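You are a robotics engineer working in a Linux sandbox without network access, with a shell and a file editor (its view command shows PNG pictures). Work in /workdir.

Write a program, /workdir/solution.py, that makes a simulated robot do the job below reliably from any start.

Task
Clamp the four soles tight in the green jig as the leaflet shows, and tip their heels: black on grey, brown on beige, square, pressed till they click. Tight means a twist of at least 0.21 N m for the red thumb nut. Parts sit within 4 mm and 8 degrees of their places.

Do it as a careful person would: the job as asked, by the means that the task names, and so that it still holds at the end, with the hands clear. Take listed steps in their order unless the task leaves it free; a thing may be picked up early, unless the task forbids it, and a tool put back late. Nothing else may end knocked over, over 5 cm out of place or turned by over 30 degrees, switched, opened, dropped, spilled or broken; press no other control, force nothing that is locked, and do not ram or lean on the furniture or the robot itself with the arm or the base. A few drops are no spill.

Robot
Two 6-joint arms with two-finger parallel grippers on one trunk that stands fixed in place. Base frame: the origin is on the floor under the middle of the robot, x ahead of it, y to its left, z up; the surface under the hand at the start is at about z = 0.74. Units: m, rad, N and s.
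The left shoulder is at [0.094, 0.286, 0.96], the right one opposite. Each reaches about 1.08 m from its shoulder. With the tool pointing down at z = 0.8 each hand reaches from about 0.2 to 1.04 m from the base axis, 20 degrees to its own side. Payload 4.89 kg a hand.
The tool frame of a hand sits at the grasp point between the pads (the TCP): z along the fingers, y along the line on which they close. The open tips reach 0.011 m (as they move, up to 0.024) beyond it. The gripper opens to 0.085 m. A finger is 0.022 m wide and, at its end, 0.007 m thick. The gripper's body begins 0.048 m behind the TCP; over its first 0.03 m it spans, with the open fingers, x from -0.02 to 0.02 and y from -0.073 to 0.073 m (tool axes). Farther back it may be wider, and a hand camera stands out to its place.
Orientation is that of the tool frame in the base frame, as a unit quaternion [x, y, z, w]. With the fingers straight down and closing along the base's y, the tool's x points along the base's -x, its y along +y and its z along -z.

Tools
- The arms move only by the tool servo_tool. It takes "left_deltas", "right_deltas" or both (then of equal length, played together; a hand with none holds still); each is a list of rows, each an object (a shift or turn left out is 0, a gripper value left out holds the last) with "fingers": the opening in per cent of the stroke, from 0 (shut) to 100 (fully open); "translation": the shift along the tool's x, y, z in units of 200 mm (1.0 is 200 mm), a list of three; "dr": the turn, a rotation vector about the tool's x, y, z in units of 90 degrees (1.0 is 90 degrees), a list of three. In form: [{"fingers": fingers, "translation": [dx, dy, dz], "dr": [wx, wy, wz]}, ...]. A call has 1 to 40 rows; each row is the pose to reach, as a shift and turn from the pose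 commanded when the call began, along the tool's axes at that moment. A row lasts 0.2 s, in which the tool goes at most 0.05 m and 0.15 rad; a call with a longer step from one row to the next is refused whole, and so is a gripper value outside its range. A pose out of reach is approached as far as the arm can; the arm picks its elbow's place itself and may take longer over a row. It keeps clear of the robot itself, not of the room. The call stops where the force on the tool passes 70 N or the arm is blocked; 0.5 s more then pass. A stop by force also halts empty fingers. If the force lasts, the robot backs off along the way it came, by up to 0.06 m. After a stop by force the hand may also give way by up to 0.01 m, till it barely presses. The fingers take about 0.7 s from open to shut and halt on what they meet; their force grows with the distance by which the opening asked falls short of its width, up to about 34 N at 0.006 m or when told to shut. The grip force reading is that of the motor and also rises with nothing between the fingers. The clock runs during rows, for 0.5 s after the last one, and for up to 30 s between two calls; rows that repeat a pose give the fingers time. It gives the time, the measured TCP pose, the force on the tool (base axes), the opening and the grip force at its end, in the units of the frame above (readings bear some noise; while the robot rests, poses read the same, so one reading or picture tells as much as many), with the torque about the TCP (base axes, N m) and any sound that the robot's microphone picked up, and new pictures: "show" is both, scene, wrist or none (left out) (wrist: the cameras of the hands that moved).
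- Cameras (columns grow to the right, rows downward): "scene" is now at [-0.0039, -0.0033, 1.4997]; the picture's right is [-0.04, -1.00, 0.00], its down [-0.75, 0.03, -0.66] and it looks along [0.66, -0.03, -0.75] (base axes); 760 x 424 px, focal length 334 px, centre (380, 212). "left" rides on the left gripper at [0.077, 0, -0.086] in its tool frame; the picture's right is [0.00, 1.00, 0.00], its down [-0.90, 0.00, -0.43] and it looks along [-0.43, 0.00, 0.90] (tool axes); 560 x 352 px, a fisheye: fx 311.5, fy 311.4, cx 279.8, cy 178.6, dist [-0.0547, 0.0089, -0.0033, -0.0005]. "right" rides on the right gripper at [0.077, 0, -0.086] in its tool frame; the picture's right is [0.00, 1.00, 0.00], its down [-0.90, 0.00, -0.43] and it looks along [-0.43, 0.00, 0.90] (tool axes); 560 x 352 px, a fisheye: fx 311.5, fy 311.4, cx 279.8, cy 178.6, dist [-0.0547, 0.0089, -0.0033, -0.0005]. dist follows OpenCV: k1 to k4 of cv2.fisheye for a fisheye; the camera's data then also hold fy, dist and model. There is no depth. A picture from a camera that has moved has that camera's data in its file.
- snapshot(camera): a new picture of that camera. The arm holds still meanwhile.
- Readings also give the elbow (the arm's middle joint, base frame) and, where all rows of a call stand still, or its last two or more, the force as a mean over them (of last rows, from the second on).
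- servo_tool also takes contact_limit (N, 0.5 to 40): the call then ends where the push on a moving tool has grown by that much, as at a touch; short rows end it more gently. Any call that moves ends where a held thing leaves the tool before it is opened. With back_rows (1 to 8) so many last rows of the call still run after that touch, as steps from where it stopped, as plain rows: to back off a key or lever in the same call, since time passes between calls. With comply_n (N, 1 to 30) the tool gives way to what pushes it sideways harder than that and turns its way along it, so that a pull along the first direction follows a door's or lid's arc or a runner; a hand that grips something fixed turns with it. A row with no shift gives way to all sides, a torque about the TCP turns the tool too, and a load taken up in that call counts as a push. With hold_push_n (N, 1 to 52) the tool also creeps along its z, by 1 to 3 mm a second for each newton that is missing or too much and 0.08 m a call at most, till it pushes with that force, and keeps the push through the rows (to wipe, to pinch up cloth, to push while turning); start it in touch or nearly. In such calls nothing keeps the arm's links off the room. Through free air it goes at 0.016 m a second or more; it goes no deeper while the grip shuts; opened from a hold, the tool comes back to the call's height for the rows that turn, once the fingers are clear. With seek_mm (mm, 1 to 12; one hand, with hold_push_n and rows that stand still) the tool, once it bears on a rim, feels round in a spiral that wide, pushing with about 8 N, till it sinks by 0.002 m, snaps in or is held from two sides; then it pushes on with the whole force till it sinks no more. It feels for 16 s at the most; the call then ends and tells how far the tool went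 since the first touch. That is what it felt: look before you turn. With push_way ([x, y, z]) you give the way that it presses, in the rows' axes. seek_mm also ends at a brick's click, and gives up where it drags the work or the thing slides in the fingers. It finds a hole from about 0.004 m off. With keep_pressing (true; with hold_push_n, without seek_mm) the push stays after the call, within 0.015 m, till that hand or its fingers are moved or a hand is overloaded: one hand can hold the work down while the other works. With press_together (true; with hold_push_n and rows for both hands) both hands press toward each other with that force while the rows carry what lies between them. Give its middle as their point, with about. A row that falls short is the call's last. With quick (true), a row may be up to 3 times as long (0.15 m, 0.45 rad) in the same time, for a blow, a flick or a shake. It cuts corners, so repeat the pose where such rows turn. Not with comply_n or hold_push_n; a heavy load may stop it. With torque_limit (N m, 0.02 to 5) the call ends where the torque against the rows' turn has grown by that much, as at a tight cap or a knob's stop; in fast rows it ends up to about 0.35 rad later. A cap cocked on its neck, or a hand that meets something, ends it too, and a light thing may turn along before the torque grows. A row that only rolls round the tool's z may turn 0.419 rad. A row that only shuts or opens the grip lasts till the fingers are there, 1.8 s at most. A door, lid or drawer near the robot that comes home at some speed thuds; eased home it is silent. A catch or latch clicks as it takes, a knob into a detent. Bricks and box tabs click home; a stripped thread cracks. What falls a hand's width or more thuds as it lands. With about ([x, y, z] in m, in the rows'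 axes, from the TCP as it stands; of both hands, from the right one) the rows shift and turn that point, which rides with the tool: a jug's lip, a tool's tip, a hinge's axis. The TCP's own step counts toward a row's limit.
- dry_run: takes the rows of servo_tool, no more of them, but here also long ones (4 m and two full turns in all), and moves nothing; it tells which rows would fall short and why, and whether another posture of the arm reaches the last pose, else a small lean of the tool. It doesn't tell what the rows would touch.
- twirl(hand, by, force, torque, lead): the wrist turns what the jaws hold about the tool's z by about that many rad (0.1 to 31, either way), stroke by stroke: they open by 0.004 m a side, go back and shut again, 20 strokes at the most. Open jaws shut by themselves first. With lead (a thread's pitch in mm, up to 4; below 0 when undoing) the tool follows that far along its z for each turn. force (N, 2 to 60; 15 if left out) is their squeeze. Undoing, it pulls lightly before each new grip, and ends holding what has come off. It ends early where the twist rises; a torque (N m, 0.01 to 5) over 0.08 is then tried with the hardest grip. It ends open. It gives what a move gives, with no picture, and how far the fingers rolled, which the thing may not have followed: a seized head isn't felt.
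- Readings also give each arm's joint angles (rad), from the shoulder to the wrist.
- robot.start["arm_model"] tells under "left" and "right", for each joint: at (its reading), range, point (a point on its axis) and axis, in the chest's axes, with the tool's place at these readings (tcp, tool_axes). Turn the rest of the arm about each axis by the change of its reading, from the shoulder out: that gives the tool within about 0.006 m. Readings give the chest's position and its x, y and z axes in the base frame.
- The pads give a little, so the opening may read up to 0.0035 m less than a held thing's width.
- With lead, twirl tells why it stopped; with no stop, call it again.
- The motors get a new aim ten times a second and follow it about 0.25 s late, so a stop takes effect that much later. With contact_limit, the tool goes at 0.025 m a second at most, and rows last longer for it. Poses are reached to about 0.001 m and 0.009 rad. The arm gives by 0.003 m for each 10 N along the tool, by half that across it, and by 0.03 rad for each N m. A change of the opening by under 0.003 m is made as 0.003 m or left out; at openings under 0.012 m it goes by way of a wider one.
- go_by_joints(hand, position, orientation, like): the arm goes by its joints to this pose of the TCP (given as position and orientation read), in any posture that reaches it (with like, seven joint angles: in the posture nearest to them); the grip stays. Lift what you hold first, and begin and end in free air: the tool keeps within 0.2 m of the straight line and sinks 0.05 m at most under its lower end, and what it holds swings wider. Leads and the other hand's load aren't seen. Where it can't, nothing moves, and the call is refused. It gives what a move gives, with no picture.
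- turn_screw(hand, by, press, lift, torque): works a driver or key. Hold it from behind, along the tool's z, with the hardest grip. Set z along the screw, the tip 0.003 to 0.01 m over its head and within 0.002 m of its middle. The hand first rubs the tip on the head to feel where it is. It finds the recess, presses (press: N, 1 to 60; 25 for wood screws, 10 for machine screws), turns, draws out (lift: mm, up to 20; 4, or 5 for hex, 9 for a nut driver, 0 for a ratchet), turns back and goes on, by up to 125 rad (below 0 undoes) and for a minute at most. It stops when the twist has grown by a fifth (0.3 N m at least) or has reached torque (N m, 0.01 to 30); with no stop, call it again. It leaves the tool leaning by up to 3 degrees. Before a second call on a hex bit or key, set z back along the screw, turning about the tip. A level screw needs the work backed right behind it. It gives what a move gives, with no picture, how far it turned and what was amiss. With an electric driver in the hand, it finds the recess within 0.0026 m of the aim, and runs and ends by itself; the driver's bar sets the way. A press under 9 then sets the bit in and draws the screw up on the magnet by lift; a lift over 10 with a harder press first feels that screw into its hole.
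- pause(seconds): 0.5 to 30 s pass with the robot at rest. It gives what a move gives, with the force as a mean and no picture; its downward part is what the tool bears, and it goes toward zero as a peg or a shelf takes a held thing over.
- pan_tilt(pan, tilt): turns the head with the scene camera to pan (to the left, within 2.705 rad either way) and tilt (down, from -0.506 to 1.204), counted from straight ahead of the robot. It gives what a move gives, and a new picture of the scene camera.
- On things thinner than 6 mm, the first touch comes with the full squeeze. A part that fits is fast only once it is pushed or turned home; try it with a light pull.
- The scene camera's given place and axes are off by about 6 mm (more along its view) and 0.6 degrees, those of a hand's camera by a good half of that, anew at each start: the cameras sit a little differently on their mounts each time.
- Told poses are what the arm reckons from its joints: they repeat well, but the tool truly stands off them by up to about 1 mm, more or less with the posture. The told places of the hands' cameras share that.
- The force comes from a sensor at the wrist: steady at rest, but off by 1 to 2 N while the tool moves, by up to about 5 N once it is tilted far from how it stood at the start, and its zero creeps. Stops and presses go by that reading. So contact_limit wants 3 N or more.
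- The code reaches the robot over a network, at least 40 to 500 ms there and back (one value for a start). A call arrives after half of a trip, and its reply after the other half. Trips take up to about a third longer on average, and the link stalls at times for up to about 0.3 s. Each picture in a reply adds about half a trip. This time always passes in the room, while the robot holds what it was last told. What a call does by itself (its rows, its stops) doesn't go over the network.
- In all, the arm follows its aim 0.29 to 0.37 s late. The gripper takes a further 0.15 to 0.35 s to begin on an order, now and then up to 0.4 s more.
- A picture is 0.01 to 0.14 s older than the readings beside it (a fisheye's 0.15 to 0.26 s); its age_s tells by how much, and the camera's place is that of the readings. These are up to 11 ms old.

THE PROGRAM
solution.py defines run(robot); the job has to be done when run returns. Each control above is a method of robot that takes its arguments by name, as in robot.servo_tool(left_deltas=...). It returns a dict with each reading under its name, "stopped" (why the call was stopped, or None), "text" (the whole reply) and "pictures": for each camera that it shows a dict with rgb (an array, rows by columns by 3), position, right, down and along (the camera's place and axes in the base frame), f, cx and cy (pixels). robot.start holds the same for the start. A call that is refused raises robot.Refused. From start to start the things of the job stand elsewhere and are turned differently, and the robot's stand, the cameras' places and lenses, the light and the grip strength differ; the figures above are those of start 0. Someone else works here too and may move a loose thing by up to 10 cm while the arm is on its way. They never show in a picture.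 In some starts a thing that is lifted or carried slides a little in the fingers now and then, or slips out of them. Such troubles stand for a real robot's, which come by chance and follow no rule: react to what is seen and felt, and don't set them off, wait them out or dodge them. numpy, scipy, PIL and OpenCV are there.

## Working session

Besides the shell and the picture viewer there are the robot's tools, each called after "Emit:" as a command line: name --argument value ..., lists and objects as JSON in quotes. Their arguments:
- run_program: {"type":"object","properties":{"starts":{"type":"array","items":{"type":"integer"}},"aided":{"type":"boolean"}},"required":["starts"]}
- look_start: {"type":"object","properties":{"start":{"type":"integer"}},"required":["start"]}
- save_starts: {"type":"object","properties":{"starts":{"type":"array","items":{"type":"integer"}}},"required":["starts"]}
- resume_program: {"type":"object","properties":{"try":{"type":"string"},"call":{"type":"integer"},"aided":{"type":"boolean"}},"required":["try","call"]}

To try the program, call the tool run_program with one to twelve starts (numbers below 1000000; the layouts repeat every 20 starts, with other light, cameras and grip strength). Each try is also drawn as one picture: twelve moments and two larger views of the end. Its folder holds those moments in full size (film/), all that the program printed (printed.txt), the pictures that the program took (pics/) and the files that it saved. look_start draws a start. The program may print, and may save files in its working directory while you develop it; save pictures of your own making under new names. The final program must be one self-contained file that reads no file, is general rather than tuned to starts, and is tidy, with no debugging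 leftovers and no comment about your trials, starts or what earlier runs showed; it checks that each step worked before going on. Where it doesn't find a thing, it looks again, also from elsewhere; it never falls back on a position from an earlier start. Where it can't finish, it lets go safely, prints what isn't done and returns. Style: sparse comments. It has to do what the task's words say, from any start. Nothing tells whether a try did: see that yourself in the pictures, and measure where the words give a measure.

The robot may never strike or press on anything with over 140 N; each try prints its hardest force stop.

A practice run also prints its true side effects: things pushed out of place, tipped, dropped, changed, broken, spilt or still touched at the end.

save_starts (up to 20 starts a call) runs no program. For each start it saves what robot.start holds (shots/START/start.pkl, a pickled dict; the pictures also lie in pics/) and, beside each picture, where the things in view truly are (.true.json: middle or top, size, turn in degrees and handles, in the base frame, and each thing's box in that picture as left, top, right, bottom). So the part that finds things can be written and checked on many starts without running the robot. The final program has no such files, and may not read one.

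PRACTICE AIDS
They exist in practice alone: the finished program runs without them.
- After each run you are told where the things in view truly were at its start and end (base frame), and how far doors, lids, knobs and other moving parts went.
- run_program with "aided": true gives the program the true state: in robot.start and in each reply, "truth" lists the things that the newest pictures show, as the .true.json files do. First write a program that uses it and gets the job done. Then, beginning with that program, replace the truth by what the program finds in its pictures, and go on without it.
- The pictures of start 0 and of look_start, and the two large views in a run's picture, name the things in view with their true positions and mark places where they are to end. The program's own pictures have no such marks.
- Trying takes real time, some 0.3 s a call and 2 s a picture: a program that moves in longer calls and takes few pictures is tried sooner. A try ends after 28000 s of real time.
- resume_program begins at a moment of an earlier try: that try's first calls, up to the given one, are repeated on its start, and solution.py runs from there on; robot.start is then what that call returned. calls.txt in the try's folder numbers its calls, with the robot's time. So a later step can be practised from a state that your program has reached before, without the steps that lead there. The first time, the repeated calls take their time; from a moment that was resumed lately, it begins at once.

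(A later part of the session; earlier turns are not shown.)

Emit:
run_program --starts '[680,681,682,683,684,685,686,687,688,689]'

```text
start 680: the program ran to its end; ended at 1324 s after 346 calls; force stops 0; side effects: none; picture: runs/073_start680/film.png
truly, at the start (base frame, m): left grey sandal sole middle [0.618, 0.263, 0.763], turned -178.0 degrees; right grey sandal sole middle [0.618, -0.263, 0.763], turned 179.0 degrees; left beige sandal sole middle [0.618, 0.369, 0.763], turned 179.0 degrees; right beige sandal sole middle [0.561, -0.402, 0.763], turned 180.0 degrees; clamp bar middle [0.792, 0.123, 0.747], turned 90.0 degrees; red thumb nut middle [0.814, 0.35, 0.749], turned -23.0 degrees; red thumb nut middle [0.628, 0.453, 0.749], turned 167.0 degrees; black peg tip middle [0.806, -0.231, 0.748], turned 64.0 degrees; black peg tip middle [0.862, -0.427, 0.748], turned -114.0 degrees; brown peg tip middle [0.904, -0.268, 0.748], turned -102.0 degrees; brown peg tip middle [0.571, -0.046, 0.76], turned 11.0 degrees; water coupling middle [0.645, 0.525, 0.772], turned 90.0 degrees; seat core middle [0.55, 0.525, 0.748], turned -90.0 degrees; copper sprue bush middle [0.7, 0.525, 0.762], turned -90.0 degrees; drilled holder middle [0.705, 0.525, 0.753], turned -90.0 degrees; guide pillar middle [0.765, 0.525, 0.792], turned -90.0 degrees
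truly, at the end (base frame, m): left grey sandal sole middle [0.619, 0.144, 0.775], turned 180.0 degrees; right grey sandal sole middle [0.618, 0.046, 0.775], turned 180.0 degrees; left beige sandal sole middle [0.619, -0.046, 0.775], turned 179.0 degrees; right beige sandal sole middle [0.618, -0.143, 0.775], turned -180.0 degrees; clamp bar middle [0.658, -0.001, 0.773], turned 90.0 degrees; red thumb nut middle [0.658, 0.095, 0.789], turned -27.0 degrees; red thumb nut middle [0.658, -0.095, 0.789], turned 108.0 degrees; black peg tip middle [0.723, 0.047, 0.794], turned 91.0 degrees; black peg tip middle [0.725, 0.143, 0.794], turned -90.0 degrees; brown peg tip middle [0.724, -0.142, 0.794], turned -180.0 degrees; brown peg tip middle [0.725, -0.048, 0.794], turned 1.0 degrees; cavity block middle [0.55, 0.602, 0.766], turned -90.0 degrees; brass thumb nut middle [0.53, 0.69, 0.749], turned 90.0 degrees; seat core middle [0.55, 0.525, 0.748], turned -90.0 degrees; core pin middle [0.53, 0.765, 0.758], turned -90.0 degrees; cavity block middle [0.65, 0.602, 0.766], turned 90.0 degrees
The soles are clamped and the heels are tipped.

start 681: the program ran to its end; ended at 1404 s after 365 calls; force stops 0; side effects: none; picture: runs/073_start681/film.png
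truly, at the start (base frame, m): left grey sandal sole middle [0.624, 0.363, 0.763], turned 179.0 degrees; right grey sandal sole middle [0.611, -0.161, 0.763], turned 179.0 degrees; left beige sandal sole middle [0.585, 0.5, 0.763], turned 163.0 degrees; right beige sandal sole middle [0.581, -0.276, 0.763], turned 175.0 degrees; clamp bar middle [0.809, 0.079, 0.747], turned -91.0 degrees; red thumb nut middle [0.879, 0.485, 0.749], turned -140.0 degrees; red thumb nut middle [0.888, 0.388, 0.749], turned -25.0 degrees; black peg tip middle [0.694, 0.002, 0.76], turned -5.0 degrees; black peg tip middle [0.612, -0.066, 0.76], turned 38.0 degrees; brown peg tip middle [0.771, 0.065, 0.748], turned -88.0 degrees; brown peg tip middle [0.747, -0.343, 0.748], turned 85.0 degrees; guide pillar middle [0.765, 0.625, 0.792], turned -90.0 degrees; water coupling middle [0.645, 0.625, 0.772], turned 90.0 degrees; copper sprue bush middle [0.7, 0.625, 0.762], turned -90.0 degrees; drilled holder middle [0.705, 0.625, 0.753], turned -90.0 degrees; seat core middle [0.55, 0.625, 0.748], turned -90.0 degrees
truly, at the end (base frame, m): left grey sandal sole middle [0.619, 0.244, 0.775], turned -180.0 degrees; right grey sandal sole middle [0.619, 0.147, 0.775], turned -180.0 degrees; left beige sandal sole middle [0.618, 0.054, 0.775], turned -180.0 degrees; right beige sandal sole middle [0.619, -0.044, 0.775], turned -180.0 degrees; clamp bar middle [0.658, 0.1, 0.773], turned -90.0 degrees; red thumb nut middle [0.658, 0.195, 0.789], turned -148.0 degrees; red thumb nut middle [0.658, 0.005, 0.789], turned -28.0 degrees; black peg tip middle [0.725, 0.243, 0.794], turned 0.0 degrees; black peg tip middle [0.725, 0.148, 0.794], turned 0.0 degrees; brown peg tip middle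 [0.723, 0.053, 0.794], turned -89.0 degrees; brown peg tip middle [0.725, -0.043, 0.794], turned 90.0 degrees; seat core middle [0.55, 0.625, 0.748], turned -90.0 degrees; cavity block middle [0.55, 0.702, 0.766], turned -90.0 degrees; water coupling middle [0.645, 0.625, 0.772], turned 90.0 degrees; brass thumb nut middle [0.53, 0.79, 0.749], turned 90.0 degrees; cavity block middle [0.65, 0.702, 0.766], turned 90.0 degrees
The soles are clamped and the heels are tipped.

start 682: the program ran to its end; ended at 1504 s after 376 calls; force stops 0; side effects: none; picture: runs/073_start682/film.png
truly, at the start (base frame, m): left grey sandal sole middle [0.649, 0.11, 0.763], turned 180.0 degrees; right grey sandal sole middle [0.549, -0.376, 0.764], turned 171.0 degrees; left beige sandal sole middle [0.504, 0.226, 0.763], turned -173.0 degrees; right beige sandal sole middle [0.547, -0.537, 0.763], turned 18.0 degrees; clamp bar middle [0.795, -0.136, 0.747], turned -91.0 degrees; red thumb nut middle [0.841, 0.164, 0.749], turned -71.0 degrees; red thumb nut middle [0.959, 0.165, 0.749], turned 54.0 degrees; black peg tip middle [0.865, -0.461, 0.748], turned 152.0 degrees; black peg tip middle [0.727, -0.275, 0.76], turned 26.0 degrees; brown peg tip middle [0.641, -0.12, 0.76], turned 159.0 degrees; brown peg tip middle [0.671, -0.264, 0.76], turned -8.0 degrees; water coupling middle [0.645, 0.375, 0.772], turned 90.0 degrees; copper sprue bush middle [0.7, 0.375, 0.762], turned -90.0 degrees; seat core middle [0.55, 0.375, 0.748], turned -90.0 degrees; guide pillar middle [0.765, 0.375, 0.792], turned -90.0 degrees; drilled holder middle [0.705, 0.375, 0.753], turned -90.0 degrees
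truly, at the end (base frame, m): left grey sandal sole middle [0.619, -0.006, 0.775], turned -179.0 degrees; right grey sandal sole middle [0.618, -0.104, 0.775], turned -180.0 degrees; left beige sandal sole middle [0.618, -0.196, 0.775], turned -180.0 degrees; right beige sandal sole middle [0.619, -0.294, 0.775], turned 180.0 degrees; clamp bar middle [0.659, -0.151, 0.773], turned -90.0 degrees; red thumb nut middle [0.658, -0.055, 0.789], turned -88.0 degrees; red thumb nut middle [0.658, -0.245, 0.789], turned 70.0 degrees; black peg tip middle [0.725, -0.007, 0.794], turned -180.0 degrees; black peg tip middle [0.724, -0.102, 0.794], turned 90.0 degrees; brown peg tip middle [0.724, -0.197, 0.794], turned -180.0 degrees; core pin middle [0.53, 0.615, 0.758], turned -90.0 degrees; brass thumb nut middle [0.53, 0.54, 0.749], turned 90.0 degrees; cavity block middle [0.55, 0.452, 0.766], turned -90.0 degrees; seat core middle [0.55, 0.375, 0.748], turned -90.0 degrees; cavity block middle [0.65, 0.452, 0.766], turned 90.0 degrees; water coupling middle [0.645, 0.375, 0.772], turned 90.0 degrees
The soles are clamped and the heels are tipped.

start 683: the program ran to its end; ended at 1506 s after 402 calls; force stops 0; side effects: none; picture: runs/073_start683/film.png
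truly, at the start (base frame, m): left grey sandal sole middle [0.631, 0.213, 0.763], turned -180.0 degrees; right grey sandal sole middle [0.641, -0.312, 0.763], turned 180.0 degrees; left beige sandal sole middle [0.639, 0.343, 0.763], turned 172.0 degrees; right beige sandal sole middle [0.569, -0.444, 0.763], turned 175.0 degrees; clamp bar middle [0.791, -0.04, 0.747], turned -89.0 degrees; red thumb nut middle [0.952, 0.238, 0.749], turned 81.0 degrees; red thumb nut middle [0.829, 0.229, 0.749], turned 104.0 degrees; black peg tip middle [0.602, -0.157, 0.76], turned 102.0 degrees; black peg tip middle [0.869, -0.347, 0.748], turned 81.0 degrees; brown peg tip middle [0.772, -0.398, 0.748], turned 6.0 degrees; brown peg tip middle [0.887, -0.459, 0.748], turned 27.0 degrees; guide pillar middle [0.765, 0.475, 0.792], turned -90.0 degrees; water coupling middle [0.645, 0.475, 0.772], turned 90.0 degrees; copper sprue bush middle [0.7, 0.475, 0.762], turned -90.0 degrees; drilled holder middle [0.705, 0.475, 0.753], turned -90.0 degrees; tip holder middle [0.805, -0.365, 0.753], turned -90.0 degrees
truly, at the end (base frame, m): left grey sandal sole middle [0.618, 0.094, 0.775], turned 180.0 degrees; right grey sandal sole middle [0.618, -0.004, 0.775], turned 180.0 degrees; left beige sandal sole middle [0.619, -0.096, 0.775], turned 180.0 degrees; right beige sandal sole middle [0.618, -0.193, 0.775], turned 180.0 degrees; clamp bar middle [0.658, -0.05, 0.773], turned -90.0 degrees; red thumb nut middle [0.658, -0.145, 0.789], turned 75.0 degrees; red thumb nut middle [0.658, 0.045, 0.789], turned 91.0 degrees; black peg tip middle [0.723, -0.003, 0.795], turned 90.0 degrees; black peg tip middle [0.723, 0.092, 0.794], turned 91.0 degrees; brown peg tip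 middle [0.724, -0.192, 0.794], turned 0.0 degrees; brown peg tip middle [0.725, -0.097, 0.794], turned 0.0 degrees; cavity block middle [0.55, 0.552, 0.766], turned -90.0 degrees; brass thumb nut middle [0.53, 0.64, 0.749], turned 90.0 degrees; core pin middle [0.53, 0.715, 0.758], turned -90.0 degrees; seat core middle [0.55, 0.475, 0.748], turned -90.0 degrees; cavity block middle [0.65, 0.552, 0.766], turned 90.0 degrees
Trying to put the right beige sole in its place: the right beige sole wasn't caught.
Trying to set a black tip on the left grey sole: the black tip slipped out.
The soles are clamped and the heels are tipped.

start 684: the program ran to its end; ended at 1527 s after 384 calls; force stops 0; side effects: none; picture: runs/073_start684/film.png
truly, at the start (base frame, m): left grey sandal sole middle [0.658, 0.316, 0.763], turned 174.0 degrees; right grey sandal sole middle [0.741, -0.207, 0.763], turned -180.0 degrees; left beige sandal sole middle [0.629, 0.44, 0.763], turned 175.0 degrees; right beige sandal sole middle [0.743, -0.311, 0.763], turned -179.0 degrees; clamp bar middle [0.912, 0.047, 0.747], turned -90.0 degrees; red thumb nut middle [0.881, 0.322, 0.749], turned -95.0 degrees; red thumb nut middle [0.942, 0.387, 0.749], turned -87.0 degrees; black peg tip middle [0.869, 0.044, 0.748], turned -61.0 degrees; black peg tip middle [0.933, -0.381, 0.748], turned -28.0 degrees; brown peg tip middle [0.668, -0.393, 0.748], turned 117.0 degrees; tip holder middle [0.905, -0.265, 0.753], turned -90.0 degrees
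truly, at the end (base frame, m): left grey sandal sole middle [0.718, 0.194, 0.775], turned -180.0 degrees; right grey sandal sole middle [0.718, 0.097, 0.775], turned -180.0 degrees; left beige sandal sole middle [0.718, 0.004, 0.775], turned 180.0 degrees; right beige sandal sole middle [0.719, -0.094, 0.775], turned -180.0 degrees; clamp bar middle [0.759, 0.051, 0.773], turned -90.0 degrees; red thumb nut middle [0.758, -0.045, 0.789], turned -122.0 degrees; red thumb nut middle [0.758, 0.145, 0.789], turned -113.0 degrees; black peg tip middle [0.823, 0.193, 0.794], turned -90.0 degrees; black peg tip middle [0.824, 0.098, 0.794], turned 1.0 degrees; brown peg tip middle [0.824, 0.002, 0.794], turned 179.0 degrees; cavity block middle [0.65, 0.652, 0.766], turned -90.0 degrees; seat core middle [0.65, 0.575, 0.748], turned -90.0 degrees; brass thumb nut middle [0.63, 0.74, 0.749], turned 90.0 degrees; water coupling middle [0.745, 0.575, 0.772], turned 90.0 degrees; cavity block middle [0.75, 0.652, 0.766], turned 90.0 degrees; copper sprue bush middle [0.8, 0.575, 0.762], turned -90.0 degrees
Trying to put the red nut in its place: the red nut wasn't caught.
The soles are clamped and the heels are tipped.

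start 685: the program ran to its end; ended at 1467 s after 386 calls; force stops 0; side effects: none; picture: runs/073_start685/film.png
truly, at the start (base frame, m): left grey sandal sole middle [0.618, 0.363, 0.763], turned -178.0 degrees; right grey sandal sole middle [0.595, -0.167, 0.763], turned 175.0 degrees; left beige sandal sole middle [0.548, 0.494, 0.763], turned -179.0 degrees; right beige sandal sole middle [0.606, -0.32, 0.763], turned 20.0 degrees; clamp bar middle [0.806, 0.138, 0.747], turned -91.0 degrees; red thumb nut middle [0.947, 0.37, 0.749], turned -80.0 degrees; red thumb nut middle [0.79, 0.407, 0.749], turned 94.0 degrees; black peg tip middle [0.605, -0.004, 0.76], turned -104.0 degrees; black peg tip middle [0.834, -0.154, 0.748], turned -100.0 degrees; brown peg tip middle [0.704, 0.012, 0.76], turned -128.0 degrees; brown peg tip middle [0.772, 0.008, 0.748], turned 123.0 degrees; water coupling middle [0.645, 0.625, 0.772], turned 90.0 degrees; tip holder middle [0.802, -0.179, 0.753], turned -90.0 degrees; seat core middle [0.55, 0.625, 0.748], turned -90.0 degrees
truly, at the end (base frame, m): left grey sandal sole middle [0.618, 0.244, 0.775], turned 180.0 degrees; right grey sandal sole middle [0.619, 0.146, 0.775], turned -180.0 degrees; left beige sandal sole middle [0.618, 0.054, 0.775], turned -180.0 degrees; right beige sandal sole middle [0.618, -0.043, 0.775], turned -179.0 degrees; clamp bar middle [0.658, 0.101, 0.773], turned -90.0 degrees; red thumb nut middle [0.658, 0.005, 0.789], turned -99.0 degrees; red thumb nut middle [0.658, 0.195, 0.789], turned 81.0 degrees; black peg tip middle [0.724, 0.148, 0.794], turned -90.0 degrees; black peg tip middle [0.724, 0.243, 0.794], turned -90.0 degrees; brown peg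 tip middle [0.723, 0.054, 0.794], turned -180.0 degrees; brown peg tip middle [0.723, -0.041, 0.795], turned 90.0 degrees; seat core middle [0.55, 0.625, 0.748], turned -90.0 degrees; cavity block middle [0.55, 0.702, 0.766], turned -90.0 degrees; water coupling middle [0.645, 0.625, 0.772], turned 90.0 degrees; cavity block middle [0.65, 0.702, 0.766], turned 90.0 degrees; copper sprue bush middle [0.7, 0.625, 0.762], turned -90.0 degrees
The soles are clamped and the heels are tipped.

start 686: the program ran to its end; ended at 1620 s after 398 calls; force stops 0; side effects: none; picture: runs/073_start686/film.png
truly, at the start (base frame, m): left grey sandal sole middle [0.571, 0.26, 0.763], turned -179.0 degrees; right grey sandal sole middle [0.668, -0.263, 0.763], turned 179.0 degrees; left beige sandal sole middle [0.665, 0.368, 0.763], turned 179.0 degrees; right beige sandal sole middle [0.666, -0.372, 0.763], turned 179.0 degrees; clamp bar middle [0.85, 0.0, 0.747], turned -90.0 degrees; red thumb nut middle [0.651, 0.457, 0.749], turned 31.0 degrees; red thumb nut middle [0.883, 0.402, 0.749], turned 120.0 degrees; black peg tip middle [0.713, -0.073, 0.76], turned 75.0 degrees; black peg tip middle [0.854, -0.2, 0.748], turned 110.0 degrees; brown peg tip middle [0.776, 0.143, 0.76], turned 66.0 degrees; brown peg tip middle [0.634, -0.445, 0.748], turned -79.0 degrees; water coupling middle [0.695, 0.525, 0.772], turned 90.0 degrees; seat core middle [0.6, 0.525, 0.748], turned -90.0 degrees; copper sprue bush middle [0.75, 0.525, 0.762], turned -90.0 degrees; guide pillar middle [0.815, 0.525, 0.792], turned -90.0 degrees; drilled holder middle [0.755, 0.525, 0.753], turned -90.0 degrees
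truly, at the end (base frame, m): left grey sandal sole middle [0.668, 0.144, 0.775], turned -180.0 degrees; right grey sandal sole middle [0.668, 0.046, 0.775], turned 180.0 degrees; left beige sandal sole middle [0.668, -0.046, 0.775], turned 180.0 degrees; right beige sandal sole middle [0.668, -0.143, 0.775], turned -180.0 degrees; clamp bar middle [0.708, -0.001, 0.773], turned -90.0 degrees; red thumb nut middle [0.708, -0.095, 0.789], turned -10.0 degrees; red thumb nut middle [0.708, 0.095, 0.789], turned -174.0 degrees; black peg tip middle [0.774, 0.143, 0.794], turned 0.0 degrees; black peg tip middle [0.773, 0.047, 0.794], turned 91.0 degrees; brown peg tip middle [0.774, -0.142, 0.794], turned 90.0 degrees; brown peg tip middle [0.774, -0.048, 0.794], turned -90.0 degrees; cavity block middle [0.6, 0.602, 0.766], turned -90.0 degrees; brass thumb nut middle [0.58, 0.69, 0.749], turned 90.0 degrees; seat core middle [0.6, 0.525, 0.748], turned -90.0 degrees; core pin middle [0.58, 0.765, 0.758], turned -90.0 degrees; water coupling middle [0.695, 0.525, 0.772], turned 90.0 degrees
Trying to put the red nut in its place: the red nut slipped out.
The soles are clamped and the heels are tipped.

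start 687: the program ran to its end; ended at 1398 s after 374 calls; force stops 0; side effects: none; picture: runs/073_start687/film.png
truly, at the start (base frame, m): left grey sandal sole middle [0.618, 0.213, 0.763], turned -178.0 degrees; right grey sandal sole middle [0.618, -0.313, 0.763], turned 179.0 degrees; left beige sandal sole middle [0.592, 0.342, 0.763], turned 172.0 degrees; right beige sandal sole middle [0.608, -0.422, 0.763], turned 178.0 degrees; clamp bar middle [0.802, -0.06, 0.747], turned -92.0 degrees; red thumb nut middle [0.786, 0.229, 0.749], turned -131.0 degrees; red thumb nut middle [0.83, 0.3, 0.749], turned -76.0 degrees; black peg tip middle [0.791, -0.25, 0.748], turned 117.0 degrees; black peg tip middle [0.719, -0.104, 0.76], turned -144.0 degrees; brown peg tip middle [0.776, -0.511, 0.748], turned -64.0 degrees; brown peg tip middle [0.848, -0.286, 0.748], turned 42.0 degrees; seat core middle [0.55, 0.475, 0.748], turned -90.0 degrees; water coupling middle [0.645, 0.475, 0.772], turned 90.0 degrees; copper sprue bush middle [0.7, 0.475, 0.762], turned -90.0 degrees; drilled holder middle [0.705, 0.475, 0.753], turned -90.0 degrees; cavity block middle [0.55, 0.552, 0.766], turned -90.0 degrees
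truly, at the end (base frame, m): left grey sandal sole middle [0.618, 0.094, 0.775], turned -180.0 degrees; right grey sandal sole middle [0.618, -0.004, 0.775], turned 180.0 degrees; left beige sandal sole middle [0.618, -0.096, 0.775], turned 180.0 degrees; right beige sandal sole middle [0.619, -0.194, 0.775], turned -180.0 degrees; clamp bar middle [0.658, -0.051, 0.773], turned -90.0 degrees; red thumb nut middle [0.658, -0.145, 0.789], turned -156.0 degrees; red thumb nut middle [0.658, 0.045, 0.789], turned -78.0 degrees; black peg tip middle [0.724, -0.003, 0.794], turned 90.0 degrees; black peg tip middle [0.724, 0.093, 0.794], turned -180.0 degrees; brown peg tip middle [0.724, -0.098, 0.794], turned 0.0 degrees; cavity block middle [0.55, 0.552, 0.766], turned -90.0 degrees; brass thumb nut middle [0.53, 0.64, 0.749], turned 90.0 degrees; core pin middle [0.53, 0.715, 0.758], turned -90.0 degrees; seat core middle [0.55, 0.475, 0.748], turned -90.0 degrees; cavity block middle [0.65, 0.552, 0.766], turned 90.0 degrees; water coupling middle [0.645, 0.475, 0.772], turned 90.0 degrees
Trying to put the left grey sole in its place: the left grey sole slipped out.
The soles are clamped and the heels are tipped.

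start 688: the program ran to its end; ended at 1351 s after 344 calls; force stops 0; side effects: none; picture: runs/073_start688/film.png
truly, at the start (base frame, m): left grey sandal sole middle [0.536, 0.297, 0.763], turned 7.0 degrees; right grey sandal sole middle [0.639, -0.209, 0.763], turned 0.0 degrees; left beige sandal sole middle [0.661, 0.464, 0.763], turned -169.0 degrees; right beige sandal sole middle [0.681, -0.326, 0.763], turned 172.0 degrees; clamp bar middle [0.844, 0.056, 0.747], turned -88.0 degrees; red thumb nut middle [0.942, 0.451, 0.749], turned -72.0 degrees; red thumb nut middle [1.001, 0.358, 0.749], turned -81.0 degrees; black peg tip middle [0.924, -0.307, 0.748], turned 146.0 degrees; black peg tip middle [0.815, -0.15, 0.748], turned 43.0 degrees; brown peg tip middle [0.921, -0.356, 0.748], turned 92.0 degrees; brown peg tip middle [0.881, -0.347, 0.748], turned -136.0 degrees; water coupling middle [0.695, 0.575, 0.772], turned 90.0 degrees; seat core middle [0.6, 0.575, 0.748], turned -90.0 degrees; copper sprue bush middle [0.75, 0.575, 0.762], turned -90.0 degrees; drilled holder middle [0.755, 0.575, 0.753], turned -90.0 degrees; cavity block middle [0.6, 0.652, 0.766], turned -90.0 degrees
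truly, at the end (base frame, m): left grey sandal sole middle [0.669, 0.194, 0.775], turned 180.0 degrees; right grey sandal sole middle [0.669, 0.096, 0.775], turned -180.0 degrees; left beige sandal sole middle [0.669, 0.004, 0.775], turned -179.0 degrees; right beige sandal sole middle [0.669, -0.094, 0.775], turned -180.0 degrees; clamp bar middle [0.708, 0.05, 0.773], turned -90.0 degrees; red thumb nut middle [0.708, 0.145, 0.789], turned -83.0 degrees; red thumb nut middle [0.708, -0.045, 0.789], turned -73.0 degrees; black peg tip middle [0.774, 0.193, 0.794], turned -180.0 degrees; black peg tip middle [0.774, 0.098, 0.794], turned 91.0 degrees; brown peg tip middle [0.775, 0.003, 0.794], turned 90.0 degrees; brown peg tip middle [0.774, -0.092, 0.794], turned -90.0 degrees; cavity block middle [0.6, 0.652, 0.766], turned -90.0 degrees; seat core middle [0.6, 0.575, 0.748], turned -90.0 degrees; brass thumb nut middle [0.58, 0.74, 0.749], turned 90.0 degrees; water coupling middle [0.695, 0.575, 0.772], turned 90.0 degrees; core pin middle [0.58, 0.815, 0.758], turned -90.0 degrees
The soles are clamped and the heels are tipped.

start 689: the program ran to its end; ended at 1584 s after 429 calls; force stops 0; side effects: none; picture: runs/073_start689/film.png
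truly, at the start (base frame, m): left grey sandal sole middle [0.609, 0.217, 0.763], turned 179.0 degrees; right grey sandal sole middle [0.599, -0.319, 0.763], turned 173.0 degrees; left beige sandal sole middle [0.859, 0.354, 0.763], turned -12.0 degrees; right beige sandal sole middle [0.544, -0.485, 0.763], turned 13.0 degrees; clamp bar middle [0.798, -0.047, 0.747], turned -91.0 degrees; red thumb nut middle [0.773, 0.181, 0.749], turned 108.0 degrees; red thumb nut middle [0.833, 0.248, 0.749], turned 4.0 degrees; black peg tip middle [0.832, -0.188, 0.752], turned 174.0 degrees; black peg tip middle [0.741, -0.198, 0.76], turned -156.0 degrees; brown peg tip middle [0.682, -0.059, 0.76], turned -121.0 degrees; brown peg tip middle [0.853, -0.449, 0.748], turned 79.0 degrees; tip holder middle [0.805, -0.365, 0.753], turned -90.0 degrees; tipping leaflet middle [0.937, -0.05, 0.873], turned -90.0 degrees; water coupling middle [0.645, 0.475, 0.772], turned 90.0 degrees; seat core middle [0.55, 0.475, 0.748], turned -90.0 degrees; copper sprue bush middle [0.7, 0.475, 0.762], turned -90.0 degrees
truly, at the end (base frame, m): left grey sandal sole middle [0.618, 0.094, 0.775], turned 180.0 degrees; right grey sandal sole middle [0.618, -0.004, 0.775], turned 180.0 degrees; left beige sandal sole middle [0.619, -0.096, 0.775], turned 180.0 degrees; right beige sandal sole middle [0.619, -0.194, 0.775], turned -180.0 degrees; clamp bar middle [0.658, -0.051, 0.773], turned -90.0 degrees; red thumb nut middle [0.658, 0.045, 0.789], turned 93.0 degrees; red thumb nut middle [0.658, -0.145, 0.789], turned -16.0 degrees; black peg tip middle [0.724, -0.003, 0.794], turned 90.0 degrees; black peg tip middle [0.724, 0.092, 0.794], turned 180.0 degrees; brown peg tip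 middle [0.724, -0.097, 0.794], turned -90.0 degrees; brown peg tip middle [0.725, -0.192, 0.794], turned 90.0 degrees; cavity block middle [0.55, 0.552, 0.766], turned -90.0 degrees; brass thumb nut middle [0.53, 0.64, 0.749], turned 90.0 degrees; core pin middle [0.53, 0.715, 0.758], turned -90.0 degrees; seat core middle [0.55, 0.475, 0.748], turned -90.0 degrees; cavity block middle [0.65, 0.552, 0.766], turned 90.0 degrees
Trying to put the right beige sole in its place: the right beige sole wasn't caught.
The soles are clamped and the heels are tipped.
```

```bash
cd /workdir; cat dev/lastpics.py; python3 dev/lastpics.py 073_start682 073_start684 073_start687 073_start680
```

```text
import sys,glob,cv2,numpy as np
ims=[]
for r in sys.argv[1:]:
    f=sorted(glob.glob('/workdir/runs/%s/pics/*_right.png'%r)+glob.glob('/workdir/runs/%s/pics/*_left.png'%r))[-1]
    im=cv2.rotate(cv2.imread(f),cv2.ROTATE_180); cv2.putText(im,r+' '+f.split('/')[-1],(5,18),0,.55,(0,255,255),2); ims.append(im)
while len(ims)%2: ims.append(ims[0]*0)
cv2.imwrite('/workdir/v/last.png',np.vstack([np.hstack(ims[i:i+2]) for i in range(0,len(ims),2)]))
```

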